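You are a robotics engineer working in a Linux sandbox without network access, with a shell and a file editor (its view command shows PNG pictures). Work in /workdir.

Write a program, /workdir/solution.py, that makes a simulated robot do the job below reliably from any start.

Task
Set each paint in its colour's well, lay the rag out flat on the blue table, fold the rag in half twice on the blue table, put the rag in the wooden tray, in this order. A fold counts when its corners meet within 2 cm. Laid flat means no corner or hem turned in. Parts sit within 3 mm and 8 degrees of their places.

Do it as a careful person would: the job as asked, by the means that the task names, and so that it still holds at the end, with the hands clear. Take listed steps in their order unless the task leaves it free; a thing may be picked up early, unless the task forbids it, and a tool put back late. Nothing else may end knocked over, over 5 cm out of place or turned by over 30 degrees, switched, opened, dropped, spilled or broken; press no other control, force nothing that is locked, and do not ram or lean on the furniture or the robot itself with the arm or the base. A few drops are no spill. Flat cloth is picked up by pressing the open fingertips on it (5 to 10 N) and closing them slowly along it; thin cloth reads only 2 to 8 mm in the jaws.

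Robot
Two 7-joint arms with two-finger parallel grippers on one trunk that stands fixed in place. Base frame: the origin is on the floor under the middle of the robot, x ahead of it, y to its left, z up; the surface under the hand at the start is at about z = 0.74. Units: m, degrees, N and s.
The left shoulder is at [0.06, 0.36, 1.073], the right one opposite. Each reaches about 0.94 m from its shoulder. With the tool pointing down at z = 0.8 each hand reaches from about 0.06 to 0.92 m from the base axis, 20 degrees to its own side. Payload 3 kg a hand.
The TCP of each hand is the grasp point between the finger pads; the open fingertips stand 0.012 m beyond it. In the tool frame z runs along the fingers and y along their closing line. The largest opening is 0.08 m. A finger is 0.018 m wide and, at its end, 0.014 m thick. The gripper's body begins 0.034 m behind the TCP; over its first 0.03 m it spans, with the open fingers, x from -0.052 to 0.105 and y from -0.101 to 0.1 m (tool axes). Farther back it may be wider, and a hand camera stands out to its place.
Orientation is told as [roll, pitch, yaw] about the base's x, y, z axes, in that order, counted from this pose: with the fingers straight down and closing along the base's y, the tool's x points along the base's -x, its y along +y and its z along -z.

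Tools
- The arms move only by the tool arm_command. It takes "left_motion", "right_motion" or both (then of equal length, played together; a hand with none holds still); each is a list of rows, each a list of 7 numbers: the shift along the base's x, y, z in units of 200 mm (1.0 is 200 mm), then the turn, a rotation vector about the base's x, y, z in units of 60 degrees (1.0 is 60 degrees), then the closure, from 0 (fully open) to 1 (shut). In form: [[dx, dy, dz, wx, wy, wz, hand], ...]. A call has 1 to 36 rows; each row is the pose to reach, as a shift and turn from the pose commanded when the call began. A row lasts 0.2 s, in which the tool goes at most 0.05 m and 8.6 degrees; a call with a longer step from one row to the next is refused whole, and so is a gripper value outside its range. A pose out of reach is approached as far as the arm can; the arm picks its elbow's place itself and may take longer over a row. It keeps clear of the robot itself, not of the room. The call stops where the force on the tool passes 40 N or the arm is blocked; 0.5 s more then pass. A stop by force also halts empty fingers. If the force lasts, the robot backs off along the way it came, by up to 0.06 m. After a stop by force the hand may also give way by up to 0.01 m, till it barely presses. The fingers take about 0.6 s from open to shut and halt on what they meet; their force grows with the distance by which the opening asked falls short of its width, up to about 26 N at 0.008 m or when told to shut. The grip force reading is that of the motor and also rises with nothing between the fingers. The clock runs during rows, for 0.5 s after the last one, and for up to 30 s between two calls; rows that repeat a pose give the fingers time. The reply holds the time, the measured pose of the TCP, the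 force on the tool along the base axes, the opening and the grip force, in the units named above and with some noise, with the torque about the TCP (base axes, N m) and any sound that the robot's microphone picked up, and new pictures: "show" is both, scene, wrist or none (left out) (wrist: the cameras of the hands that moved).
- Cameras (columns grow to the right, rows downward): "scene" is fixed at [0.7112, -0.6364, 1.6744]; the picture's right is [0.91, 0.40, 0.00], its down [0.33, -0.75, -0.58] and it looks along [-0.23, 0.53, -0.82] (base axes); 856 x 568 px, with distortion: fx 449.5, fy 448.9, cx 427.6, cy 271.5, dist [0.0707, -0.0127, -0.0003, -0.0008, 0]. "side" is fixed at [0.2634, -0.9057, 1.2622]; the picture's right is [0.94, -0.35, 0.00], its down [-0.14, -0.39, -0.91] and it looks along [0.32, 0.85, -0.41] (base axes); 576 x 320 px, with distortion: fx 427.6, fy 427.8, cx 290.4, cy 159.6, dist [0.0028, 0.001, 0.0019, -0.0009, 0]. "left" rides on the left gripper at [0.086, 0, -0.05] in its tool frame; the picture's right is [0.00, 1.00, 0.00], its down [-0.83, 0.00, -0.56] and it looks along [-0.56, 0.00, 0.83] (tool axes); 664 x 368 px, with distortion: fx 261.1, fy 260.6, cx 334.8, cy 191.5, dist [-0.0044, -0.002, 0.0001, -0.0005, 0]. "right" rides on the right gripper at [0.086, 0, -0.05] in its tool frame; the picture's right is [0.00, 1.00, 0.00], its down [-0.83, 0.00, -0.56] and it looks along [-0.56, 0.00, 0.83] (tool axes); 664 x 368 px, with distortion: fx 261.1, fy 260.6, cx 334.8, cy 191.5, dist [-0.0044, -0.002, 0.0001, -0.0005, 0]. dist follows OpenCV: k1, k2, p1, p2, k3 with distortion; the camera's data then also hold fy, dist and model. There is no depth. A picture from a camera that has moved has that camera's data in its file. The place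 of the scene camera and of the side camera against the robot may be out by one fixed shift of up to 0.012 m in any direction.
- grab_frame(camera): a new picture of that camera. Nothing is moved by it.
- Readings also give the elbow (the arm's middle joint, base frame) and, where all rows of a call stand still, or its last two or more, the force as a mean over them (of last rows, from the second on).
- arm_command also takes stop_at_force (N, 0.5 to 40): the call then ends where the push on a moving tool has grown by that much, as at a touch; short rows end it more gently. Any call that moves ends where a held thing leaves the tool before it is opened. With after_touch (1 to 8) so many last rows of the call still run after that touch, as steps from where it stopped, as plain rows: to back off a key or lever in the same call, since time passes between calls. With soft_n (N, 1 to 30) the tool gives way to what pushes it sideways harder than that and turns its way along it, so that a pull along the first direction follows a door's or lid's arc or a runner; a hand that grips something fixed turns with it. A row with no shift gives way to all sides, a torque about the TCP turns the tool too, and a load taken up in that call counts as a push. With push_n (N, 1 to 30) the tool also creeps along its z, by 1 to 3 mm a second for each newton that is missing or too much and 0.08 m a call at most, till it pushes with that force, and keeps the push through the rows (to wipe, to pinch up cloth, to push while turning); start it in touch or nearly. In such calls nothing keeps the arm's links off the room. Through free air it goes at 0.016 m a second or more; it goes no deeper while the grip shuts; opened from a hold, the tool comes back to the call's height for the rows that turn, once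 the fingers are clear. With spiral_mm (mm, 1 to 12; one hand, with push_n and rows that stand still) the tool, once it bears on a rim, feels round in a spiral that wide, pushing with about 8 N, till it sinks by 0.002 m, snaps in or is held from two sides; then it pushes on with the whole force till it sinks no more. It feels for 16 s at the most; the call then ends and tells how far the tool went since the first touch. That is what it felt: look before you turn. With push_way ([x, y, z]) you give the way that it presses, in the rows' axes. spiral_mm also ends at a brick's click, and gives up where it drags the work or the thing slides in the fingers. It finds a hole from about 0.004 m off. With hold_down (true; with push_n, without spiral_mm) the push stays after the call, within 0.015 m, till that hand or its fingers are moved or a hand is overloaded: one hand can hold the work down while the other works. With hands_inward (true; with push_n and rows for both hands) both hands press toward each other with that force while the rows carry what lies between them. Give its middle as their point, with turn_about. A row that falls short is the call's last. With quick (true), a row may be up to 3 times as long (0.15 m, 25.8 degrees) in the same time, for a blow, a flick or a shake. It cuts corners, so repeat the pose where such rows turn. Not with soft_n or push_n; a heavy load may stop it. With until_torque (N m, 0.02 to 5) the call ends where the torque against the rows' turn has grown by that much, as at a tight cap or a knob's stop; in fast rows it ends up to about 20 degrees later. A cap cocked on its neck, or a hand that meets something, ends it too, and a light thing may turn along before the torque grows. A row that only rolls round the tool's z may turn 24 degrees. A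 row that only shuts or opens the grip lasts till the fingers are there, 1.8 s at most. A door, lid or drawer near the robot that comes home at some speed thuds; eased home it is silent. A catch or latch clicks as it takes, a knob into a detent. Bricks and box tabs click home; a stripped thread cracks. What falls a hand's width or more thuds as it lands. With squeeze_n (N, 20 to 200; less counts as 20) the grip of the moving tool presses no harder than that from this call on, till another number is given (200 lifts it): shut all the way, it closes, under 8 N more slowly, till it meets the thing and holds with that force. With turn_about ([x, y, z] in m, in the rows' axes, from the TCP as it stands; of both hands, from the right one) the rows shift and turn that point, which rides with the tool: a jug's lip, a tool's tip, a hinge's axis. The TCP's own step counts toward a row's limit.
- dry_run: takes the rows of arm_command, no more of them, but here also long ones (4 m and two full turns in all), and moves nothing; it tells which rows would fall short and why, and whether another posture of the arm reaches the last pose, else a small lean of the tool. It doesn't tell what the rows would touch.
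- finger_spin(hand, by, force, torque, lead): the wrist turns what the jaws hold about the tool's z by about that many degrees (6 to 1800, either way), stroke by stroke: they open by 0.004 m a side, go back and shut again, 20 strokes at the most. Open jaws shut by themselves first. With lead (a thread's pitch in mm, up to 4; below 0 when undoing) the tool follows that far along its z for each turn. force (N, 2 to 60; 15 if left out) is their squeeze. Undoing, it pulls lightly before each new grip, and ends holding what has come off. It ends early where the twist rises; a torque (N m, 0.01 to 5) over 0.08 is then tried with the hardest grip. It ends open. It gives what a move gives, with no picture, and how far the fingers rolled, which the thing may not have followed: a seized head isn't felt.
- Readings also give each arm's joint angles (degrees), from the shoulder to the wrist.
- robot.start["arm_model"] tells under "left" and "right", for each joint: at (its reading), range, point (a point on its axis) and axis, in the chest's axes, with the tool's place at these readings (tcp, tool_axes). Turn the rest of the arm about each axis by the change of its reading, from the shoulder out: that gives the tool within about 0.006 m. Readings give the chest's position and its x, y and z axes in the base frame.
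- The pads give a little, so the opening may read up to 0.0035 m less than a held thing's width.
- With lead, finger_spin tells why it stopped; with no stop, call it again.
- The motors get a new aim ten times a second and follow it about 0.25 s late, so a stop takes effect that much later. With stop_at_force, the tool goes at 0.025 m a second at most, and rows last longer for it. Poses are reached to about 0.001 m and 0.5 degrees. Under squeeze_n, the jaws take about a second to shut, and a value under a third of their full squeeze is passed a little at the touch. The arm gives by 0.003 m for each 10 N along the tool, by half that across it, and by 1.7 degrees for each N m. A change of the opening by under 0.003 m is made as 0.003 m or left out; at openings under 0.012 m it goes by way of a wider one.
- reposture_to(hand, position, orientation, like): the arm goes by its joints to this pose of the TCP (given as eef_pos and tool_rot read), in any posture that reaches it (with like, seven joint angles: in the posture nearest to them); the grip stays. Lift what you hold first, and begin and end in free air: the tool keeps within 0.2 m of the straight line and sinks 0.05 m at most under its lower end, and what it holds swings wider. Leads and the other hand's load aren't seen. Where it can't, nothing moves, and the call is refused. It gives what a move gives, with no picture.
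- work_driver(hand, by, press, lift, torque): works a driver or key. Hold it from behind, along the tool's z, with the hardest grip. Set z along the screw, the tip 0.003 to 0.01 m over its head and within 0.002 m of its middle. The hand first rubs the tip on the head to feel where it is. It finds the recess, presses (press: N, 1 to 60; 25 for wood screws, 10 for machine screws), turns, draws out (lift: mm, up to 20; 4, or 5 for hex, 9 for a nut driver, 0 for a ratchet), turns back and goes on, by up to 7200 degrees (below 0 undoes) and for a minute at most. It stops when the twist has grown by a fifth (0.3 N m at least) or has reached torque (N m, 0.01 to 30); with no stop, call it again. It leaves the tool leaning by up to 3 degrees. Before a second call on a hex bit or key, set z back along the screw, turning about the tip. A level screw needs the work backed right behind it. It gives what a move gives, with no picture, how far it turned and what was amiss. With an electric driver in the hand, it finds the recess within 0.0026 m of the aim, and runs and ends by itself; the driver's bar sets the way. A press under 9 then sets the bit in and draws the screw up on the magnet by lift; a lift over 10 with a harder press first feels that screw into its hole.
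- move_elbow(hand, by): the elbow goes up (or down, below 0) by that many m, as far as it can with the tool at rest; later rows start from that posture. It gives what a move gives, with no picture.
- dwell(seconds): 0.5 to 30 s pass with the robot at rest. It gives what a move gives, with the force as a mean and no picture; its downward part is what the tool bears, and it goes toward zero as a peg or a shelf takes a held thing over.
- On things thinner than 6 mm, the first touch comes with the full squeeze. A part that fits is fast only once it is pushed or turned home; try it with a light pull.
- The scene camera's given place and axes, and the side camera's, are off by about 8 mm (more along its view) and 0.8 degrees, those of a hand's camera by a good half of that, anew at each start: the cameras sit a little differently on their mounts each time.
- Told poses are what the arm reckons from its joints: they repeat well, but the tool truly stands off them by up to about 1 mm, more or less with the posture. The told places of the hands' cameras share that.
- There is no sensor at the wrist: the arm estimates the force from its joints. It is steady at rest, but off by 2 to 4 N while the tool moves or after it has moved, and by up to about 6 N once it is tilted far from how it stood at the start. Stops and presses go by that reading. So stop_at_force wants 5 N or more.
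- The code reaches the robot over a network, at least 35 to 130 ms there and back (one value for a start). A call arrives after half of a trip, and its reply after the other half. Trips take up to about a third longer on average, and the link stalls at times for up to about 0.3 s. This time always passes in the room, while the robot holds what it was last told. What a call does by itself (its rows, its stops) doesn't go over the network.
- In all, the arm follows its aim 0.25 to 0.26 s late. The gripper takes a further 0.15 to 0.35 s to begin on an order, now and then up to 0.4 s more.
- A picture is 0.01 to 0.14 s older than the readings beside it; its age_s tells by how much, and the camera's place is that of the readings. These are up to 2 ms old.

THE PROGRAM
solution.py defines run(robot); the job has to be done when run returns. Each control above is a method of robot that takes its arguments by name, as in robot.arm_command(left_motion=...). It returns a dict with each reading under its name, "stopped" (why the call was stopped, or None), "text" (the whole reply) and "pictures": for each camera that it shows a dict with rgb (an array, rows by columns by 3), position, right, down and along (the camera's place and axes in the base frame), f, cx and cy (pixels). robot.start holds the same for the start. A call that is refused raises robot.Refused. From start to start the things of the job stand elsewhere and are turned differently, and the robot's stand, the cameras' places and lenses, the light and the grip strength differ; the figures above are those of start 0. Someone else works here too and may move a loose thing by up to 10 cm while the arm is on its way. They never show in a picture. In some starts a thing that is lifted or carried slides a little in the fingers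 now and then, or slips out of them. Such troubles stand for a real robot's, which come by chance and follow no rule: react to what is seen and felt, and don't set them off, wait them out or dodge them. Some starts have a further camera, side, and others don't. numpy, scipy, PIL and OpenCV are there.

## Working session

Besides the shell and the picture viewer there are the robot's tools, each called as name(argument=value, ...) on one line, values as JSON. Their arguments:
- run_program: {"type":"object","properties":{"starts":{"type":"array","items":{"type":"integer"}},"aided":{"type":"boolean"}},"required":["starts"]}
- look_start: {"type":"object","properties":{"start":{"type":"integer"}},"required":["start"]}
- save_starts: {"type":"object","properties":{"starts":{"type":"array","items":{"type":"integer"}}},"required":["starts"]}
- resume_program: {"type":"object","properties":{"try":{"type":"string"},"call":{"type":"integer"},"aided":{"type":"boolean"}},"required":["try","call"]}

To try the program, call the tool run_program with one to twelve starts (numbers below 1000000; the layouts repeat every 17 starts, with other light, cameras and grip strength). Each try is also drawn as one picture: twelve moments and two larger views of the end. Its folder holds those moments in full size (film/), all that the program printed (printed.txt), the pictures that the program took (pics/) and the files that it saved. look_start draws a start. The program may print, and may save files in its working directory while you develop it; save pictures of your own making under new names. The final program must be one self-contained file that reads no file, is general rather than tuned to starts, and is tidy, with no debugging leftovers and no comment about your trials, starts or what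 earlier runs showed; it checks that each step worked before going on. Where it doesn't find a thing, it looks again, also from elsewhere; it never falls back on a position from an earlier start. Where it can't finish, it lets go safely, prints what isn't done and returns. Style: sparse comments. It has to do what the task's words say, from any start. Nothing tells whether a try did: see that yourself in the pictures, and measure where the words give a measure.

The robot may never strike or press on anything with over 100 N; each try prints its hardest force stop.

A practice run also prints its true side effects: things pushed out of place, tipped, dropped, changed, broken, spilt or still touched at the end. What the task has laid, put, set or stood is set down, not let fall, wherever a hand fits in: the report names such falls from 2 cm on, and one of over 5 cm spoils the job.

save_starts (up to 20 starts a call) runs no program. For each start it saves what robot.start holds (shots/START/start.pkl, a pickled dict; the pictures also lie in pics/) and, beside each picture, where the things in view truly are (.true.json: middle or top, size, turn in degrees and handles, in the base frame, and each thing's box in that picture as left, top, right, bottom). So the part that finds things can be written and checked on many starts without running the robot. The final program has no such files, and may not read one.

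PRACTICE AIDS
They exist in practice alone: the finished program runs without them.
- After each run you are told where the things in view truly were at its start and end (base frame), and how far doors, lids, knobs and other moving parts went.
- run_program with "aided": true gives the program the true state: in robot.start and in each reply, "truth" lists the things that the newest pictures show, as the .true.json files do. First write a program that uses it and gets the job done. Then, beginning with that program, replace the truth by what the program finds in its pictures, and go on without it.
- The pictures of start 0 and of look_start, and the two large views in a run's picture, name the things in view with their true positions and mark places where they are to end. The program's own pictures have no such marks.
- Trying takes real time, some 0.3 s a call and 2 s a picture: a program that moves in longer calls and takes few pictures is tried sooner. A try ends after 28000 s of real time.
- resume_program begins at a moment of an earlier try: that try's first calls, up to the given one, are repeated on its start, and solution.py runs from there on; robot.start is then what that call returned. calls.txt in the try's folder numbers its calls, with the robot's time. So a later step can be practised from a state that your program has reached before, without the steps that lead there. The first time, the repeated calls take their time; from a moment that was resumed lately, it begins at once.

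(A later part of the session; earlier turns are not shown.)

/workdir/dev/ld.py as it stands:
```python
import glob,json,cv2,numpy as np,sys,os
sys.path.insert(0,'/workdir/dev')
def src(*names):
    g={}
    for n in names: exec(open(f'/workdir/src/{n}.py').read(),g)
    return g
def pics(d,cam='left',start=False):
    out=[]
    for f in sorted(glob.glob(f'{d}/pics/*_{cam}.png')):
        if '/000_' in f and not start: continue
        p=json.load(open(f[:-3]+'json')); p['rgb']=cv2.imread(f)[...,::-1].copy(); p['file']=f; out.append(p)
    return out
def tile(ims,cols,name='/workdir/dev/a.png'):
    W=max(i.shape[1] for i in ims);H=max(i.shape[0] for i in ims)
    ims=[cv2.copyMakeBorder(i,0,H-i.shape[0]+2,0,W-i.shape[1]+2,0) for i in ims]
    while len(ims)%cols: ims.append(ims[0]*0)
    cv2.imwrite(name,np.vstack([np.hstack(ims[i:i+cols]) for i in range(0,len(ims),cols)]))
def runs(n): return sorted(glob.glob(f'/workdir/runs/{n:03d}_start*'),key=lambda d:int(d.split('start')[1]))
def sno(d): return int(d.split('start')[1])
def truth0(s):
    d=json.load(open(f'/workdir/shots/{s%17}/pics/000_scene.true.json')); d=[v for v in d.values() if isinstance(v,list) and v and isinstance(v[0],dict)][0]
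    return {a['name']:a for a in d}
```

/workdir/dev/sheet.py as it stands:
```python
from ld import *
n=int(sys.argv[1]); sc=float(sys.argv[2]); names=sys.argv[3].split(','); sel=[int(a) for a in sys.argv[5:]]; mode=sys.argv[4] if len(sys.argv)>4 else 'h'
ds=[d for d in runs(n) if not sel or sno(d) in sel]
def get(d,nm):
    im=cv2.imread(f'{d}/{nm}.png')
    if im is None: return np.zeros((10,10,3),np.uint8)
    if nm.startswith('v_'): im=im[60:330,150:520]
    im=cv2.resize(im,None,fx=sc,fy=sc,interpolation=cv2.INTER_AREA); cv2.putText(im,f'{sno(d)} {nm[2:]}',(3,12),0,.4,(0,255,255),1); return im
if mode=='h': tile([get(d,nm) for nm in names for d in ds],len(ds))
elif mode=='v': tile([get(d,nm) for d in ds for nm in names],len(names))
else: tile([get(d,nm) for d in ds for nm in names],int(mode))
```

run_program(starts=[0,1,2,3,4,5,6,7,8,9,10,12], aided=true)

```text
start 0: the program ran to its end; ended at 205 s after 116 calls; force stops 0; side effects: cloth tray was pushed out of place; picture: runs/071_start0/film.png
truly, at the start (base frame, m): enamel palette middle [0.623, 0.586, 0.745], turned 150.0 degrees; paint pan middle [0.438, 0.526, 0.751], turned -86.0 degrees; paint pan middle [0.444, 0.433, 0.751], turned -81.0 degrees; paint pan middle [0.431, 0.619, 0.751], turned -91.0 degrees; paint pan middle [0.434, 0.572, 0.751], turned -81.0 degrees; paint pan middle [0.441, 0.48, 0.751], turned -91.0 degrees; rag middle [0.567, 0.194, 0.751], its own corners [[0.426, 0.294, 0.741], [0.43, 0.12, 0.744], [0.711, 0.072, 0.741], [0.704, 0.285, 0.741]], 58% lying open; blue table top [0.695, 0.19, 0.74], turned 90.0 degrees; cloth tray top [0.554, -0.078, 0.745], turned -62.0 degrees; wooden tray middle [0.554, -0.078, 0.755], turned -62.0 degrees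; grey paint tray middle [0.438, 0.526, 0.745], turned -86.0 degrees
truly, at the end (base frame, m): enamel palette middle [0.623, 0.586, 0.745], turned 150.0 degrees; paint pan middle [0.438, 0.526, 0.751], turned -86.0 degrees; paint pan middle [0.444, 0.433, 0.751], turned -81.0 degrees; paint pan middle [0.431, 0.619, 0.751], turned -91.0 degrees; paint pan middle [0.434, 0.572, 0.751], turned -81.0 degrees; paint pan middle [0.441, 0.48, 0.751], turned -91.0 degrees; rag middle [0.536, -0.002, 0.741], its own corners [[0.375, 0.168, 0.741], [0.368, -0.154, 0.744], [0.687, -0.164, 0.741], [0.696, 0.157, 0.741]], 100% lying open; blue table top [0.695, 0.19, 0.74], turned 90.0 degrees; cloth tray top [0.555, -0.369, 0.745], turned -90.0 degrees; grey paint tray middle [0.438, 0.526, 0.745], turned -86.0 degrees; wooden tray middle [0.555, -0.369, 0.755], turned -90.0 degrees
Not done: lay the rag flat, fold the rag twice, put the rag in the wooden tray

start 1: the program ran to its end; ended at 237 s after 127 calls; force stops 2, the hardest at 40 N; side effects: cloth tray was pushed out of place; picture: runs/071_start1/film.png
truly, at the start (base frame, m): enamel palette middle [0.578, 0.441, 0.745], turned -78.0 degrees; paint pan middle [0.404, 0.49, 0.751], turned -69.0 degrees; paint pan middle [0.437, 0.404, 0.751], turned -64.0 degrees; paint pan middle [0.371, 0.577, 0.751], turned -74.0 degrees; paint pan middle [0.387, 0.534, 0.751], turned -64.0 degrees; paint pan middle [0.421, 0.447, 0.751], turned -74.0 degrees; rag middle [0.517, 0.194, 0.751], its own corners [[0.376, 0.294, 0.741], [0.38, 0.12, 0.744], [0.659, 0.072, 0.741], [0.654, 0.285, 0.741]], 57% lying open; blue table top [0.645, 0.19, 0.74], turned 90.0 degrees; cloth tray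 top [0.501, -0.035, 0.745], turned -96.0 degrees; wooden tray middle [0.501, -0.035, 0.755], turned -96.0 degrees; grey paint tray middle [0.404, 0.49, 0.745], turned -69.0 degrees
truly, at the end (base frame, m): enamel palette middle [0.578, 0.441, 0.745], turned -78.0 degrees; paint pan middle [0.404, 0.49, 0.751], turned -69.0 degrees; paint pan middle [0.437, 0.404, 0.751], turned -64.0 degrees; paint pan middle [0.371, 0.577, 0.751], turned -74.0 degrees; paint pan middle [0.387, 0.534, 0.751], turned -64.0 degrees; paint pan middle [0.421, 0.447, 0.751], turned -74.0 degrees; rag middle [0.484, -0.001, 0.741], its own corners [[0.32, 0.166, 0.741], [0.318, -0.154, 0.744], [0.639, -0.16, 0.741], [0.641, 0.159, 0.741]], 100% lying open; blue table top [0.645, 0.19, 0.74], turned 90.0 degrees; cloth tray top [0.508, -0.366, 0.745], turned -90.0 degrees; wooden tray middle [0.508, -0.366, 0.755], turned -90.0 degrees; grey paint tray middle [0.404, 0.49, 0.745], turned -69.0 degrees
Not done: lay the rag flat, fold the rag twice, put the rag in the wooden tray

start 2: the program ran to its end; ended at 217 s after 124 calls; force stops 0; side effects: cloth tray was pushed out of place; picture: runs/071_start2/film.png
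truly, at the start (base frame, m): enamel palette middle [0.778, 0.439, 0.745], turned 165.0 degrees; paint pan middle [0.573, 0.366, 0.751], turned -85.0 degrees; paint pan middle [0.582, 0.273, 0.751], turned -80.0 degrees; paint pan middle [0.564, 0.458, 0.751], turned -90.0 degrees; paint pan middle [0.569, 0.412, 0.751], turned -80.0 degrees; paint pan middle [0.577, 0.32, 0.751], turned -90.0 degrees; rag middle [0.717, 0.095, 0.752], its own corners [[0.575, 0.195, 0.741], [0.58, 0.019, 0.744], [0.859, -0.027, 0.741], [0.854, 0.186, 0.741]], 57% lying open; blue table top [0.845, 0.09, 0.74], turned 90.0 degrees; cloth tray top [0.777, -0.135, 0.745], turned -116.0 degrees; grey paint tray middle [0.573, 0.366, 0.745], turned -85.0 degrees; wooden tray middle [0.777, -0.135, 0.755], turned -116.0 degrees
truly, at the end (base frame, m): enamel palette middle [0.778, 0.439, 0.745], turned 165.0 degrees; paint pan middle [0.573, 0.366, 0.751], turned -85.0 degrees; paint pan middle [0.582, 0.273, 0.751], turned -80.0 degrees; paint pan middle [0.564, 0.458, 0.751], turned -90.0 degrees; paint pan middle [0.569, 0.412, 0.751], turned -80.0 degrees; paint pan middle [0.577, 0.32, 0.751], turned -90.0 degrees; rag middle [0.599, -0.067, 0.735], its own corners [[0.519, 0.15, 0.741], [0.484, -0.135, 0.63], [0.671, -0.27, 0.741], [0.801, 0.017, 0.741]], 87% lying open; blue table top [0.845, 0.09, 0.74], turned 90.0 degrees; cloth tray top [0.699, -0.463, 0.745], turned -90.0 degrees; grey paint tray middle [0.573, 0.366, 0.745], turned -85.0 degrees; wooden tray middle [0.699, -0.463, 0.755], turned -90.0 degrees
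Not done: lay the rag flat, fold the rag twice, put the rag in the wooden tray

start 3: the program ran to its end; ended at 200 s after 116 calls; force stops 0; side effects: cloth tray was pushed out of place; picture: runs/071_start3/film.png
truly, at the start (base frame, m): enamel palette middle [0.725, 0.496, 0.745], turned 147.0 degrees; paint pan middle [0.518, 0.484, 0.751], turned -90.0 degrees; paint pan middle [0.518, 0.391, 0.751], turned -85.0 degrees; paint pan middle [0.518, 0.577, 0.751], turned -95.0 degrees; paint pan middle [0.518, 0.53, 0.751], turned -85.0 degrees; paint pan middle [0.518, 0.438, 0.751], turned -95.0 degrees; rag middle [0.667, 0.194, 0.75], its own corners [[0.526, 0.294, 0.741], [0.529, 0.12, 0.744], [0.814, 0.073, 0.741], [0.804, 0.285, 0.741]], 59% lying open; blue table top [0.795, 0.19, 0.74], turned 90.0 degrees; cloth tray top [0.716, -0.063, 0.745], turned -87.0 degrees; wooden tray middle [0.716, -0.063, 0.755], turned -87.0 degrees; grey paint tray middle [0.518, 0.484, 0.745], turned -90.0 degrees
truly, at the end (base frame, m): enamel palette middle [0.725, 0.496, 0.745], turned 147.0 degrees; paint pan middle [0.518, 0.484, 0.751], turned -90.0 degrees; paint pan middle [0.518, 0.391, 0.751], turned -85.0 degrees; paint pan middle [0.518, 0.577, 0.751], turned -95.0 degrees; paint pan middle [0.518, 0.53, 0.751], turned -85.0 degrees; paint pan middle [0.518, 0.438, 0.751], turned -95.0 degrees; rag middle [0.616, -0.029, 0.743], its own corners [[0.448, 0.12, 0.741], [0.458, -0.102, 0.744], [0.762, -0.193, 0.741], [0.767, 0.127, 0.741]], 88% lying open; blue table top [0.795, 0.19, 0.74], turned 90.0 degrees; cloth tray top [0.655, -0.369, 0.745], turned -90.0 degrees; grey paint tray middle [0.518, 0.484, 0.745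], turned -90.0 degrees; wooden tray middle [0.655, -0.369, 0.755], turned -90.0 degrees
Not done: lay the rag flat, fold the rag twice, put the rag in the wooden tray

start 4: the program ran to its end; ended at 207 s after 114 calls; force stops 0; side effects: cloth tray was pushed out of place; picture: runs/071_start4/film.png
truly, at the start (base frame, m): enamel palette middle [0.721, 0.623, 0.745], turned 96.0 degrees; paint pan middle [0.531, 0.595, 0.751], turned -88.0 degrees; paint pan middle [0.535, 0.502, 0.751], turned -83.0 degrees; paint pan middle [0.527, 0.688, 0.751], turned -93.0 degrees; paint pan middle [0.529, 0.641, 0.751], turned -83.0 degrees; paint pan middle [0.533, 0.548, 0.751], turned -93.0 degrees; rag middle [0.667, 0.294, 0.75], its own corners [[0.526, 0.394, 0.741], [0.529, 0.22, 0.744], [0.814, 0.173, 0.741], [0.804, 0.385, 0.741]], 59% lying open; blue table top [0.795, 0.29, 0.74], turned 90.0 degrees; cloth tray top [0.633, 0.043, 0.745], turned -120.0 degrees; wooden tray middle [0.633, 0.043, 0.755], turned -120.0 degrees; grey paint tray middle [0.531, 0.595, 0.745], turned -88.0 degrees
truly, at the end (base frame, m): enamel palette middle [0.721, 0.623, 0.745], turned 96.0 degrees; paint pan middle [0.531, 0.595, 0.751], turned -88.0 degrees; paint pan middle [0.535, 0.502, 0.751], turned -83.0 degrees; paint pan middle [0.527, 0.688, 0.751], turned -93.0 degrees; paint pan middle [0.529, 0.641, 0.751], turned -83.0 degrees; paint pan middle [0.533, 0.548, 0.751], turned -93.0 degrees; rag middle [0.627, 0.057, 0.741], its own corners [[0.466, 0.226, 0.741], [0.459, -0.094, 0.744], [0.778, -0.102, 0.741], [0.786, 0.216, 0.741]], 100% lying open; blue table top [0.795, 0.29, 0.74], turned 90.0 degrees; cloth tray top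 [0.655, -0.276, 0.745], turned -91.0 degrees; grey paint tray middle [0.531, 0.595, 0.745], turned -88.0 degrees; wooden tray middle [0.655, -0.276, 0.755], turned -91.0 degrees
Not done: lay the rag flat, fold the rag twice, put the rag in the wooden tray

start 5: the program ran to its end; ended at 221 s after 120 calls; force stops 0; side effects: cloth tray was pushed out of place; picture: runs/071_start5/film.png
truly, at the start (base frame, m): enamel palette middle [0.686, 0.438, 0.745], turned 100.0 degrees; paint pan middle [0.531, 0.524, 0.751], turned -98.0 degrees; paint pan middle [0.518, 0.432, 0.751], turned -93.0 degrees; paint pan middle [0.544, 0.616, 0.751], turned -103.0 degrees; paint pan middle [0.537, 0.57, 0.751], turned -93.0 degrees; paint pan middle [0.525, 0.478, 0.751], turned -103.0 degrees; rag middle [0.667, 0.194, 0.75], its own corners [[0.525, 0.294, 0.741], [0.529, 0.12, 0.744], [0.814, 0.073, 0.741], [0.804, 0.286, 0.741]], 59% lying open; blue table top [0.795, 0.19, 0.74], turned 90.0 degrees; cloth tray top [0.665, -0.062, 0.745], turned -94.0 degrees; wooden tray middle [0.665, -0.062, 0.755], turned -94.0 degrees; grey paint tray middle [0.531, 0.524, 0.745], turned -98.0 degrees
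truly, at the end (base frame, m): enamel palette middle [0.686, 0.438, 0.745], turned 100.0 degrees; paint pan middle [0.531, 0.524, 0.751], turned -98.0 degrees; paint pan middle [0.518, 0.432, 0.751], turned -93.0 degrees; paint pan middle [0.544, 0.616, 0.751], turned -103.0 degrees; paint pan middle [0.537, 0.57, 0.751], turned -93.0 degrees; paint pan middle [0.525, 0.478, 0.751], turned -103.0 degrees; rag middle [0.63, -0.003, 0.741], its own corners [[0.469, 0.166, 0.741], [0.462, -0.155, 0.744], [0.778, -0.166, 0.741], [0.79, 0.154, 0.741]], 100% lying open; blue table top [0.795, 0.19, 0.74], turned 90.0 degrees; cloth tray top [0.656, -0.365, 0.745], turned -90.0 degrees; grey paint tray middle [0.531, 0.524, 0.745], turned -98.0 degrees; wooden tray middle [0.656, -0.365, 0.755], turned -90.0 degrees
Not done: lay the rag flat, fold the rag twice, put the rag in the wooden tray

start 6: the program ran to its end; ended at 213 s after 117 calls; force stops 1, the hardest at 40 N; side effects: cloth tray was pushed out of place; picture: runs/071_start6/film.png
truly, at the start (base frame, m): enamel palette middle [0.499, 0.372, 0.745], turned 59.0 degrees; paint pan middle [0.314, 0.455, 0.751], turned -86.0 degrees; paint pan middle [0.321, 0.362, 0.751], turned -81.0 degrees; paint pan middle [0.307, 0.547, 0.751], turned -91.0 degrees; paint pan middle [0.31, 0.501, 0.751], turned -81.0 degrees; paint pan middle [0.317, 0.408, 0.751], turned -91.0 degrees; rag middle [0.467, 0.144, 0.75], its own corners [[0.326, 0.244, 0.741], [0.329, 0.07, 0.744], [0.614, 0.023, 0.741], [0.604, 0.235, 0.741]], 59% lying open; blue table top [0.595, 0.14, 0.74], turned 90.0 degrees; cloth tray top [0.512, -0.154, 0.745], turned -74.0 degrees; wooden tray middle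 [0.512, -0.154, 0.755], turned -74.0 degrees; grey paint tray middle [0.314, 0.455, 0.745], turned -86.0 degrees
truly, at the end (base frame, m): enamel palette middle [0.499, 0.372, 0.745], turned 59.0 degrees; paint pan middle [0.314, 0.455, 0.751], turned -86.0 degrees; paint pan middle [0.321, 0.362, 0.751], turned -81.0 degrees; paint pan middle [0.307, 0.547, 0.751], turned -91.0 degrees; paint pan middle [0.31, 0.501, 0.751], turned -81.0 degrees; paint pan middle [0.317, 0.408, 0.751], turned -91.0 degrees; rag middle [0.483, 0.002, 0.741], its own corners [[0.323, 0.167, 0.741], [0.312, -0.147, 0.744], [0.632, -0.16, 0.741], [0.643, 0.159, 0.741]], 100% lying open; blue table top [0.595, 0.14, 0.74], turned 90.0 degrees; cloth tray top [0.66, -0.421, 0.745], turned -90.0 degrees; grey paint tray middle [0.314, 0.455, 0.745], turned -86.0 degrees; wooden tray middle [0.66, -0.421, 0.755], turned -90.0 degrees
Not done: lay the rag flat, fold the rag twice, put the rag in the wooden tray

start 7: the program ran to its end; ended at 225 s after 126 calls; force stops 0; side effects: cloth tray was pushed out of place; picture: runs/071_start7/film.png
truly, at the start (base frame, m): enamel palette middle [0.63, 0.363, 0.745], turned -29.0 degrees; paint pan middle [0.429, 0.368, 0.751], turned -81.0 degrees; paint pan middle [0.444, 0.276, 0.751], turned -76.0 degrees; paint pan middle [0.414, 0.459, 0.751], turned -86.0 degrees; paint pan middle [0.422, 0.413, 0.751], turned -76.0 degrees; paint pan middle [0.437, 0.322, 0.751], turned -86.0 degrees; rag middle [0.567, 0.094, 0.751], its own corners [[0.426, 0.194, 0.741], [0.43, 0.019, 0.744], [0.714, -0.027, 0.741], [0.704, 0.186, 0.741]], 58% lying open; blue table top [0.695, 0.09, 0.74], turned 90.0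 degrees; cloth tray top [0.587, -0.158, 0.745], turned -114.0 degrees; grey paint tray middle [0.429, 0.368, 0.745], turned -81.0 degrees; wooden tray middle [0.587, -0.158, 0.755], turned -114.0 degrees
truly, at the end (base frame, m): enamel palette middle [0.63, 0.363, 0.745], turned -29.0 degrees; paint pan middle [0.429, 0.368, 0.751], turned -81.0 degrees; paint pan middle [0.444, 0.276, 0.751], turned -76.0 degrees; paint pan middle [0.414, 0.459, 0.751], turned -86.0 degrees; paint pan middle [0.422, 0.413, 0.751], turned -76.0 degrees; paint pan middle [0.437, 0.322, 0.751], turned -86.0 degrees; rag middle [0.534, -0.037, 0.741], its own corners [[0.37, 0.127, 0.741], [0.368, -0.191, 0.745], [0.689, -0.197, 0.741], [0.691, 0.122, 0.741]], 100% lying open; blue table top [0.695, 0.09, 0.74], turned 90.0 degrees; cloth tray top [0.551, -0.474, 0.745], turned -90.0 degrees; grey paint tray middle [0.429, 0.368, 0.745], turned -81.0 degrees; wooden tray middle [0.551, -0.474, 0.755], turned -90.0 degrees
Not done: lay the rag flat, fold the rag twice, put the rag in the wooden tray

start 8: the program ran to its end; ended at 190 s after 108 calls; force stops 0; side effects: cloth tray was pushed out of place; picture: runs/071_start8/film.png
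truly, at the start (base frame, m): enamel palette middle [0.585, 0.395, 0.745], turned -96.0 degrees; paint pan middle [0.461, 0.417, 0.751], turned -96.0 degrees; paint pan middle [0.45, 0.324, 0.751], turned -91.0 degrees; paint pan middle [0.471, 0.509, 0.751], turned -101.0 degrees; paint pan middle [0.466, 0.463, 0.751], turned -91.0 degrees; paint pan middle [0.456, 0.37, 0.751], turned -101.0 degrees; rag middle [0.567, 0.145, 0.752], its own corners [[0.426, 0.244, 0.741], [0.43, 0.07, 0.744], [0.705, 0.035, 0.769], [0.703, 0.236, 0.741]], 55% lying open; blue table top [0.695, 0.14, 0.74], turned 90.0 degrees; cloth tray top [0.582, -0.078, 0.745], turned -81.0 degrees; wooden tray middle [0.582, -0.078, 0.755], turned -81.0 degrees; grey paint tray middle [0.461, 0.417, 0.745], turned -96.0 degrees
truly, at the end (base frame, m): enamel palette middle [0.585, 0.395, 0.745], turned -96.0 degrees; paint pan middle [0.461, 0.417, 0.751], turned -96.0 degrees; paint pan middle [0.45, 0.324, 0.751], turned -91.0 degrees; paint pan middle [0.471, 0.509, 0.751], turned -101.0 degrees; paint pan middle [0.466, 0.463, 0.751], turned -91.0 degrees; paint pan middle [0.456, 0.37, 0.751], turned -101.0 degrees; rag middle [0.537, -0.02, 0.743], its own corners [[0.371, 0.128, 0.741], [0.376, -0.094, 0.745], [0.682, -0.187, 0.741], [0.691, 0.134, 0.741]], 90% lying open; blue table top [0.695, 0.14, 0.74], turned 90.0 degrees; cloth tray top [0.556, -0.415, 0.745], turned -90.0 degrees; grey paint tray middle [0.461, 0.417, 0.745], turned -96.0 degrees; wooden tray middle [0.556, -0.415, 0.755], turned -90.0 degrees
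Not done: lay the rag flat, fold the rag twice, put the rag in the wooden tray

start 9: the program ran to its end; ended at 190 s after 108 calls; force stops 0; side effects: cloth tray was pushed out of place; picture: runs/071_start9/film.png
truly, at the start (base frame, m): enamel palette middle [0.653, 0.397, 0.745], turned -96.0 degrees; paint pan middle [0.494, 0.487, 0.751], turned -103.0 degrees; paint pan middle [0.473, 0.396, 0.751], turned -98.0 degrees; paint pan middle [0.516, 0.577, 0.751], turned -108.0 degrees; paint pan middle [0.505, 0.532, 0.751], turned -98.0 degrees; paint pan middle [0.484, 0.441, 0.751], turned -108.0 degrees; rag middle [0.617, 0.144, 0.75], its own corners [[0.476, 0.244, 0.741], [0.479, 0.07, 0.744], [0.764, 0.023, 0.741], [0.754, 0.235, 0.741]], 59% lying open; blue table top [0.745, 0.14, 0.74], turned 90.0 degrees; cloth tray top [0.62, -0.118, 0.745], turned -122.0 degrees; wooden tray middle [0.62, -0.118, 0.755], turned -122.0 degrees; grey paint tray middle [0.494, 0.487, 0.745], turned -103.0 degrees
truly, at the end (base frame, m): enamel palette middle [0.653, 0.397, 0.745], turned -96.0 degrees; paint pan middle [0.494, 0.487, 0.751], turned -103.0 degrees; paint pan middle [0.473, 0.396, 0.751], turned -98.0 degrees; paint pan middle [0.516, 0.577, 0.751], turned -108.0 degrees; paint pan middle [0.505, 0.532, 0.751], turned -98.0 degrees; paint pan middle [0.484, 0.441, 0.751], turned -108.0 degrees; rag middle [0.583, -0.003, 0.741], its own corners [[0.421, 0.167, 0.741], [0.416, -0.155, 0.744], [0.736, -0.164, 0.741], [0.742, 0.155, 0.741]], 100% lying open; blue table top [0.745, 0.14, 0.74], turned 90.0 degrees; cloth tray top [0.605, -0.423, 0.745], turned -90.0 degrees; grey paint tray middle [0.494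, 0.487, 0.745], turned -103.0 degrees; wooden tray middle [0.605, -0.423, 0.755], turned -90.0 degrees
Not done: lay the rag flat, fold the rag twice, put the rag in the wooden tray

start 10: the program ran to its end; ended at 228 s after 128 calls; force stops 0; side effects: cloth tray was pushed out of place; picture: runs/071_start10/film.png
truly, at the start (base frame, m): enamel palette middle [0.577, 0.557, 0.745], turned 84.0 degrees; paint pan middle [0.419, 0.531, 0.751], turned -83.0 degrees; paint pan middle [0.43, 0.439, 0.751], turned -78.0 degrees; paint pan middle [0.408, 0.623, 0.751], turned -88.0 degrees; paint pan middle [0.414, 0.577, 0.751], turned -78.0 degrees; paint pan middle [0.425, 0.485, 0.751], turned -88.0 degrees; rag middle [0.567, 0.244, 0.75], its own corners [[0.426, 0.344, 0.741], [0.429, 0.17, 0.744], [0.714, 0.123, 0.741], [0.704, 0.335, 0.741]], 59% lying open; blue table top [0.695, 0.24, 0.74], turned 90.0 degrees; cloth tray top [0.636, -0.047, 0.745], turned -86.0 degrees; wooden tray middle [0.636, -0.047, 0.755], turned -86.0 degrees; grey paint tray middle [0.419, 0.531, 0.745], turned -83.0 degrees
truly, at the end (base frame, m): enamel palette middle [0.577, 0.557, 0.745], turned 84.0 degrees; paint pan middle [0.419, 0.531, 0.751], turned -83.0 degrees; paint pan middle [0.43, 0.439, 0.751], turned -78.0 degrees; paint pan middle [0.408, 0.623, 0.751], turned -88.0 degrees; paint pan middle [0.414, 0.577, 0.751], turned -78.0 degrees; paint pan middle [0.425, 0.485, 0.751], turned -88.0 degrees; rag middle [0.533, 0.018, 0.741], its own corners [[0.371, 0.186, 0.741], [0.365, -0.134, 0.743], [0.684, -0.142, 0.741], [0.693, 0.177, 0.741]], 100% lying open; blue table top [0.695, 0.24, 0.74], turned 90.0 degrees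; cloth tray top [0.554, -0.318, 0.745], turned -90.0 degrees; grey paint tray middle [0.419, 0.531, 0.745], turned -83.0 degrees; wooden tray middle [0.554, -0.318, 0.755], turned -90.0 degrees
Not done: lay the rag flat, fold the rag twice, put the rag in the wooden tray

start 12: the program ran to its end; ended at 213 s after 118 calls; force stops 0; side effects: cloth tray was pushed out of place; picture: runs/071_start12/film.png
truly, at the start (base frame, m): enamel palette middle [0.667, 0.545, 0.745], turned -101.0 degrees; paint pan middle [0.533, 0.552, 0.751], turned -87.0 degrees; paint pan middle [0.538, 0.459, 0.751], turned -82.0 degrees; paint pan middle [0.528, 0.645, 0.751], turned -92.0 degrees; paint pan middle [0.53, 0.598, 0.751], turned -82.0 degrees; paint pan middle [0.535, 0.505, 0.751], turned -92.0 degrees; rag middle [0.667, 0.244, 0.75], its own corners [[0.525, 0.344, 0.741], [0.529, 0.17, 0.744], [0.814, 0.123, 0.741], [0.804, 0.336, 0.741]], 59% lying open; blue table top [0.795, 0.24, 0.74], turned 90.0 degrees; cloth tray top [0.75, -0.062, 0.745], turned -97.0 degrees; grey paint tray middle [0.533, 0.552, 0.745], turned -87.0 degrees; wooden tray middle [0.75, -0.062, 0.755], turned -97.0 degrees
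truly, at the end (base frame, m): enamel palette middle [0.667, 0.545, 0.745], turned -101.0 degrees; paint pan middle [0.533, 0.552, 0.751], turned -87.0 degrees; paint pan middle [0.538, 0.459, 0.751], turned -82.0 degrees; paint pan middle [0.528, 0.645, 0.751], turned -92.0 degrees; paint pan middle [0.53, 0.598, 0.751], turned -82.0 degrees; paint pan middle [0.535, 0.505, 0.751], turned -92.0 degrees; rag middle [0.629, 0.02, 0.741], its own corners [[0.468, 0.189, 0.741], [0.461, -0.132, 0.744], [0.779, -0.142, 0.741], [0.789, 0.178, 0.741]], 100% lying open; blue table top [0.795, 0.24, 0.74], turned 90.0 degrees; cloth tray top [0.657, -0.315, 0.745], turned -90.0 degrees; grey paint tray middle [0.533, 0.552, 0.745], turned -87.0 degrees; wooden tray middle [0.657, -0.315, 0.755], turned -90.0 degrees
Not done: lay the rag flat, fold the rag twice, put the rag in the wooden tray
```

```bash
cd /workdir; for d in runs/071_*; do echo "$d $(grep -h '^VAR' $d/log.txt)"; grep -h "^UV\|^N flaw\|TROUBLE\|STOP.*40 N\|block" $d/log.txt | cut -c1-130; done
```

```text
runs/071_start0 VAR B
UV fs1 u [ 81  84 370 359] v [294 120  73 285] z [1 4 1 1] max 363 top 43 open 0.59
UV fs2 u [ 93  74 372 396] v [ 179 -102 -169  138] z [1 5 1 1] max 446 top 27 open 0.92
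UV hem_to1 u [ 71  72 380 384] v [ 160 -160 -168  137] z [1 4 1 1] max 450 top 8 open 0.97
UV hem_to2 u [ 70  80 392 387] v [ 159 -157 -160  159] z [1 4 1 1] max 453 top 6 open 1.0
UV sides1 u [ 69  81 392 388] v [ 165 -153 -154  163] z [1 4 1 1] max 453 top 5 open 1.0
UV polish1 u [ 26  26 342 347] v [ 165 -152 -163  153] z [1 4 1 1] max 455 top 4 open 1.0
UV polish2 u [ 30  24 340 351] v [ 167 -154 -163  157] z [1 4 1 1] max 452 top 4 open 1.0
UV polish3 u [ 30  23 342 351] v [ 168 -154 -164  157] z [1 4 1 1] max 455 top 4 open 1.0
N flaw None True
runs/071_start1 VAR D
UV fs1 u [ 80  83 371 358] v [294 120  74 285] z [1 4 1 1] max 364 top 43 open 0.59
UV fs2 u [-21  92 351 259] v [  88 -126   49  223] z [-7  6  1  1] max 386 top 27 open 0.71
UV fs3 u [ 24  66 375 336] v [  87 -128 -172  135] z [1 6 9 1] max 436 top 26 open 0.85
UV hem_to1 u [ 71  62 371 349] v [ 162 -148 -171  137] z [1 6 5 1] max 448 top 25 open 0.89
UV hem_to2 u [ 70  72 389 389] v [ 168 -145 -159  160] z [1 6 1 1] max 456 top 6 open 1.0
UV sides1 u [ 70  72 389 390] v [ 170 -143 -156  161] z [1 6 1 1] max 456 top 6 open 1.0
UV polish1 u [ 21  23 343 341] v [ 166 -151 -160  157] z [1 6 1 1] max 458 top 6 open 1.0
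    STOP stopped in row 1 (right hand): the force on the tool passed its limit at 40 N (the readings are from after the stop); the
UV polish2 u [ 24  21 342 345] v [ 165 -154 -161  159] z [1 4 1 1] max 455 top 4 open 1.0
    STOP stopped in row 1 (left hand): the force on the tool passed its limit at 40 N (the readings are from after the stop); the 
UV polish3 u [ 24  22 343 345] v [ 166 -154 -160  159] z [1 4 1 1] max 456 top 4 open 1.0
N flaw None True
runs/071_start10 VAR D
UV fs1 u [ 81  84 369 359] v [344 170 123 335] z [1 4 1 1] max 363 top 43 open 0.59
UV fs2 u [-23  93 342 242] v [  95 -106   82  250] z [-21   6   1   1] max 385 top 23 open 0.71
UV fs3 u [  8  68 376 321] v [  97 -105 -149  153] z [1 6 7 1] max 442 top 34 open 0.82
UV hem_to1 u [ 72  67 368 335] v [ 186 -122 -146  153] z [1 4 5 1] max 444 top 29 open 0.82
UV hem_to2 u [ 71  71 388 391] v [ 187 -125 -140  177] z [1 4 1 1] max 455 top 7 open 0.99
UV sides1 u [ 71  72 388 392] v [ 191 -124 -136  179] z [1 4 1 1] max 455 top 5 open 1.0
UV polish1 u [ 23  23 342 344] v [ 187 -131 -141  174] z [1 4 1 1] max 457 top 5 open 1.0
UV polish2 u [ 27  19 338 348] v [ 185 -134 -142  177] z [1 3 1 1] max 452 top 4 open 1.0
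UV polish3 u [ 26  20 339 348] v [ 186 -134 -142  177] z [1 3 1 1] max 453 top 5 open 1.0
N flaw None True
runs/071_start12 VAR B
UV fs1 u [ 80  84 369 359] v [344 170 123 336] z [1 4 1 1] max 363 top 43 open 0.59
UV fs2 u [ 85  57 353 390] v [ 209  -75 -146  158] z [1 4 1 1] max 444 top 23 open 0.94
UV hem_to1 u [ 55  57 363 372] v [ 183 -136 -146  159] z [1 4 1 1] max 450 top 8 open 0.98
UV hem_to2 u [ 56  67 378 374] v [ 182 -132 -136  182] z [1 4 1 1] max 452 top 5 open 0.99
UV sides1 u [ 56  68 378 376] v [ 187 -129 -131  184] z [1 4 1 1] max 452 top 4 open 1.0
UV polish1 u [ 20  20 335 341] v [ 187 -130 -140  174] z [1 4 1 1] max 454 top 4 open 1.0
UV polish2 u [ 23  17 333 344] v [ 189 -133 -141  178] z [1 4 1 1] max 452 top 4 open 1.0
UV polish3 u [ 23  16 334 344] v [ 189 -132 -142  178] z [1 4 1 1] max 454 top 4 open 1.0
N flaw None True
runs/071_start2 VAR C
UV fs1 u [ 80  85 370 359] v [195  18 -28 186] z [1 4 1 1] max 365 top 42 open 0.58
UV draw_near1 u [ 91  64 310 393] v [ 206   18 -176  129] z [1 3 1 1] max 440 top 29 open 0.83
UV draw_near2 u [ 92  64 320 297] v [ 207   18 -154  160] z [1 3 1 1] max 426 top 31 open 0.67
UV hem_to1 u [ 99  69 326 326] v [ 191   -5 -184  134] z [1 4 1 1] max 438 top 29 open 0.7
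UV hem_to2 u [ 29 -26 185 320] v [ 136  -56 -274   14] z [1 4 1 1] max 438 top 25 open 0.88
UV sides1 u [ 29 -27 186 320] v [ 171  -54 -230   49] z [  1 -38   1   1] max 430 top 28 open 0.88
UV polish1 u [ 16 -11 178 304] v [ 132 -122 -271   20] z [  1 -96   1   1] max 434 top 24 open 0.88
UV polish2 u [ 28 -11 172 306] v [ 138 -131 -258   17] z [   1 -110    1    1] max 421 top 11 open 0.83
UV polish3 u [ 24 -11 176 306] v [ 150 -135 -270   17] z [   1 -110    1    1] max 446 top 7 open 0.87
N flaw None False
runs/071_start3 VAR C
UV fs1 u [ 80  83 368 358] v [294 120  73 285] z [1 4 1 1] max 363 top 43 open 0.59
UV draw_near1 u [ 89  73 313 383] v [307 131 -62 246] z [1 4 1 1] max 431 top 38 open 0.75
UV hem_to1 u [ 81  89 352 380] v [ 195   16 -153  156] z [1 4 1 1] max 441 top 38 open 0.76
UV hem_to2 u [ 52  73 354 371] v [ 161  -29 -153  163] z [1 3 1 1] max 435 top 38 open 0.82
UV sides1 u [ 53  79 364 370] v [ 158  -50 -161  154] z [1 3 1 1] max 445 top 29 open 0.87
UV polish1 u [ 12  17 316 330] v [ 129  -82 -185  124] z [1 3 1 1] max 437 top 29 open 0.88
UV polish2 u [ 11   2 305 316] v [ 111  -93 -183  133] z [1 3 1 1] max 415 top 27 open 0.84
UV polish3 u [  2  12 316 321] v [ 120 -102 -193  127] z [1 4 1 1] max 443 top 29 open 0.88
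N flaw None False
runs/071_start4 VAR A
UV fs1 u [ 80  83 368 358] v [394 220 173 385] z [1 4 1 1] max 363 top 43 open 0.59
UV hem_to1 u [ 45  61 341 316] v [208 -86  52 242] z [1 5 1 1] max 415 top 35 open 0.73
UV hem_to2 u [ 62  49 367 378] v [ 228  -80 -103  213] z [1 4 1 1] max 450 top 9 open 0.99
UV sides1 u [ 62  51 368 379] v [230 -81 -99 216] z [2 4 1 1] max 449 top 10 open 1.0
UV polish1 u [ 19  15 334 336] v [228 -91 -98 214] z [1 4 1 1] max 453 top 4 open 1.0
UV polish2 u [ 20  13 331 340] v [ 226  -94 -102  216] z [1 4 1 1] max 452 top 5 open 1.0
UV polish3 u [ 20  13 332 340] v [ 226  -94 -102  216] z [1 4 1 1] max 452 top 4 open 1.0
N flaw None True
runs/071_start5 VAR B
UV fs1 u [ 79  83 368 358] v [294 120  73 286] z [1 4 1 1] max 363 top 43 open 0.59
UV fs2 u [ 86  52 349 389] v [ 188  -95 -172  133] z [1 4 1 1] max 445 top 23 open 0.94
UV hem_to1 u [ 52  57 361 369] v [ 157 -161 -171  134] z [1 4 1 1] max 450 top 10 open 0.98
UV hem_to2 u [ 54  65 376 373] v [ 158 -156 -160  158] z [1 4 1 1] max 452 top 7 open 1.0
UV sides1 u [ 53  67 376 373] v [ 163 -152 -154  162] z [1 4 1 1] max 452 top 5 open 0.99
UV polish1 u [ 20  18 333 340] v [ 165 -153 -164  150] z [1 4 1 1] max 454 top 4 open 1.0
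UV polish2 u [ 23  16 331 344] v [ 166 -155 -166  154] z [1 4 1 1] max 452 top 4 open 1.0
UV polish3 u [ 23  16 332 344] v [ 166 -155 -166  154] z [1 4 1 1] max 453 top 4 open 1.0
N flaw None True
runs/071_start6 VAR A
UV fs1 u [ 81  84 369 359] v [244  70  23 235] z [1 4 1 1] max 363 top 43 open 0.59
UV hem_to1 u [ 65  83 375 327] v [ 154 -144  -25  198] z [3 4 1 1] max 420 top 38 open 0.78
UV hem_to2 u [ 76  72 388 393] v [ 159 -146 -159  156] z [1 5 1 1] max 445 top 10 open 0.98
UV sides1 u [ 76  72 388 393] v [ 159 -146 -159  156] z [2 5 1 1] max 445 top 10 open 0.97
    STOP stopped in row 1 (left hand): the force on the tool passed its limit at 40 N (the readings are from after the stop); the 
UV polish1 u [ 77  70 388 393] v [ 164 -145 -159  156] z [1 4 1 1] max 448 top 7 open 0.98
UV polish2 u [ 78  67 386 398] v [ 166 -147 -159  159] z [2 4 1 1] max 450 top 7 open 1.0
UV polish3 u [ 78  67 387 398] v [ 167 -147 -160  159] z [1 4 1 1] max 450 top 6 open 1.0
N flaw None False
runs/071_start7 VAR D
UV fs1 u [ 80  83 369 358] v [194  20 -27 186] z [1 4 1 1] max 363 top 43 open 0.59
UV fs2 u [  4  84 370 304] v [  74 -160  -34  163] z [1 5 1 1] max 390 top 33 open 0.74
UV fs3 u [ 29  69 375 343] v [  70 -154 -202  106] z [1 5 1 1] max 440 top 31 open 0.85
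UV hem_to1 u [ 67  68 370 361] v [ 125 -193 -201  108] z [1 5 1 1] max 445 top 20 open 0.93
UV hem_to2 u [ 70  73 391 389] v [ 126 -187 -196  123] z [1 5 1 1] max 454 top 5 open 1.0
UV sides1 u [ 70  74 391 390] v [ 128 -186 -193  124] z [1 5 1 1] max 453 top 5 open 1.0
UV polish1 u [ 22  24 343 342] v [ 127 -189 -196  121] z [1 5 1 1] max 455 top 5 open 1.0
UV polish2 u [ 24  22 342 345] v [ 127 -191 -197  122] z [1 5 1 1] max 453 top 5 open 1.0
UV polish3 u [ 24  22 343 345] v [ 127 -191 -197  122] z [1 5 1 1] max 454 top 5 open 1.0
N flaw None True
runs/071_start8 VAR C
UV fs1 u [ 81  82 372 358] v [244  72  22 236] z [1 4 1 1] max 366 top 43 open 0.6
UV hem_to1 u [112  99 368 373] v [ 208    2 -158  158] z [1 5 1 1] max 446 top 30 open 0.74
UV hem_to2 u [ 69  92 371 373] v [ 167  -29 -157  158] z [1 3 1 1] max 442 top 32 open 0.78
UV sides1 u [ 64  91 380 375] v [ 151  -52 -159  156] z [1 3 1 1] max 442 top 31 open 0.85
UV polish1 u [ 26  31 335 343] v [ 130  -80 -180  133] z [1 3 1 1] max 437 top 28 open 0.87
UV polish2 u [ 34  23 328 344] v [ 120  -85 -177  143] z [1 4 1 1] max 417 top 24 open 0.85
UV polish3 u [ 26  31 337 346] v [ 128  -94 -187  134] z [1 5 1 1] max 442 top 24 open 0.9
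N flaw None False
runs/071_start9 VAR A
UV fs1 u [ 80  83 368 358] v [244  70  23 235] z [1 4 1 1] max 363 top 43 open 0.59
UV hem_to1 u [ 65  77 371 335] v [ 147 -146  -41  170] z [1 4 1 1] max 407 top 44 open 0.75
UV hem_to2 u [ 72  69 386 390] v [ 164 -143 -158  160] z [4 4 1 1] max 449 top 15 open 0.99
UV sides1 u [ 72  68 387 390] v [ 165 -144 -157  159] z [4 4 1 1] max 450 top 15 open 1.0
UV polish1 u [ 24  20 339 342] v [ 169 -151 -161  154] z [1 4 1 1] max 456 top 5 open 1.0
UV polish2 u [ 25  19 339 345] v [ 167 -154 -163  156] z [1 4 1 1] max 455 top 5 open 1.0
UV polish3 u [ 25  20 340 346] v [ 167 -155 -164  155] z [1 4 1 1] max 456 top 5 open 1.0
N flaw None True
```

```bash
cd /workdir; cd dev; python sheet.py 71 0.7 t_fs2,t_hem_to1,t_hem_to2,t_polish3 v 0 5 12; grep -B12 -A3 "40 N" ../runs/071_start6/log.txt | cut -c1-220;  grep -B8 -A1 "40 N" ../runs/071_start1/log.txt | cut -c1-220
```

```text
#83 t=154.0 (3s) 1 stop_at_force=6
    l [0.3495, 0.1399, 0.7544] [-0.2, 0.0, -90.2] F=[-1.3, -1.5, 1.0] gap=0.0 gf=16.0 q=[27, 20, 4, 158, -27, 3, -33]
    STOP stopped in row 1 (left hand): the force on the tool changed by as much as was asked; the commanded pose now lies on the row's line, as far along as the tool got
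#84 t=155.8 (4s) 1 stop_at_force=6
    r [0.3442, -0.1308, 0.7542] [-0.3, 0.0, 89.8] F=[-0.6, -1.1, 3.4] gap=0.0 gf=17.5 q=[27, 20, 4, 157, -34, 3, -25]
    STOP stopped in row 1 (right hand): the force on the tool changed by as much as was asked; the commanded pose now lies on the row's line, as far along as the tool got
#85 t=156.8 (2s) 2 push_n=4
    l [0.3492, 0.1399, 0.7544] [-0.2, 0.0, -90.2] F=[-1.1, -1.2, 0.5] gap=0.0 gf=16.0 q=[27, 20, 4, 158, -27, 3, -33]
    r [0.3436, -0.1301, 0.7542] [-0.4, 0.0, 89.8] F=[0.5, -1.3, 3.4] gap=0.0 gf=17.7 q=[27, 20, 4, 157, -34, 3, -25]
#86 t=157.5 (2s) 6 push_n=4
    l [0.3495, 0.1396, 0.7547] [-0.2, 0.0, -90.1] F=[-2.4, -2.6, -2.0] gap=0.0 gf=16.0 q=[27, 20, 4, 158, -27, 3, -33]
    r [0.3433, -0.1299, 0.7545] [-0.3, 0.0, 89.8] F=[0.0, 0.6, 1.9] gap=0.0 gf=18.3 q=[27, 20, 4, 157, -34, 3, -25]
    STOP stopped in row 1 (left hand): the force on the tool passed its limit at 40 N (the readings are from after the stop); the commanded pose is now the measured one
#87 t=158.9 (2s) 4 
    l [0.3496, 0.1398, 0.8134] [-0.2, -0.1, -90.2] F=[0.8, -2.1, 0.0] gap=0.0 gf=16.2 q=[11, 7, 23, 162, -11, 12, -45]
    r [0.3438, -0.1307, 0.8132] [-0.3, 0.0, 89.8] F=[-0.2, 0.5, 0.7] gap=0.0 gf=18.5 q=[10, 7, 25, 162, -15, 12, -40]
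#106 t=198.7 (1s) 4 
    l [0.6225, 0.1419, 0.7745] [0.0, 0.0, -90.0] F=[1.6, 1.4, 0.2] gap=0.0 gf=30.7 q=[9, 38, 12, 114, -14, 30, -59]
    r [0.3324, -0.1379, 0.7749] [-0.1, 0.0, 90.3] F=[-1.1, -0.3, -0.7] gap=0.0 gf=31.0 q=[26, 14, 7, 162, -23, 4, -34]
#107 t=200.5 (3s) 1 stop_at_force=6
    l [0.6239, 0.1424, 0.7552] [0.0, 0.0, -90.0] F=[1.3, 1.2, 0.0] gap=0.0 gf=31.0 q=[9, 40, 11, 112, -15, 29, -59]
    STOP stopped in row 1 (left hand): the force on the tool changed by as much as was asked; the commanded pose now lies on the row's line, as far along as the tool got
#108 t=202.3 (4s) 1 stop_at_force=6
    r [0.3333, -0.1377, 0.7545] [-0.1, 0.0, 90.3] F=[-1.2, 1.1, 1.9] gap=0.0 gf=31.6 q=[32, 19, 1, 160, -26, 1, -32]
    STOP stopped in row 1 (right hand): the force on the tool passed its limit at 40 N (the readings are from after the stop); the commanded pose is now the measured one
#109 t=203.4 (3s) 2 push_n=4
--
    r [0.6244, -0.147, 0.7545] [0.1, 0.0, 89.9] F=[-0.7, 0.5, 1.0] gap=0.0 gf=30.7 q=[11, 40, 9, 113, -13, 28, -61]
    STOP stopped in row 1 (right hand): the force on the tool changed by as much as was asked; the commanded pose now lies on the row's line, as far along as the tool got
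#121 t=224.5 (3s) 2 push_n=4
    l [0.3359, 0.1493, 0.7543] [0.2, 0.0, -90.3] F=[0.6, 3.5, 6.7] gap=0.0 gf=30.9 q=[36, 19, -1, 162, -9, -1, -46]
    r [0.624, -0.1474, 0.7543] [0.1, 0.0, 89.9] F=[-0.9, 0.8, 3.9] gap=0.0 gf=30.9 q=[11, 40, 9, 113, -13, 28, -61]
#122 t=225.3 (2s) 6 push_n=4
    l [0.3361, 0.149, 0.7544] [0.2, 0.0, -90.3] F=[1.7, 1.4, 3.5] gap=0.0 gf=30.9 q=[36, 19, 0, 162, -9, 0, -46]
    r [0.6239, -0.1473, 0.7547] [0.2, 0.0, 89.9] F=[-1.5, 0.8, 1.0] gap=0.0 gf=31.1 q=[11, 40, 9, 113, -13, 28, -61]
    STOP stopped in row 1 (left hand): the force on the tool passed its limit at 40 N (the readings are from after the stop); the commanded pose is now the measured one
#123 t=226.7 (3s) 4 
```

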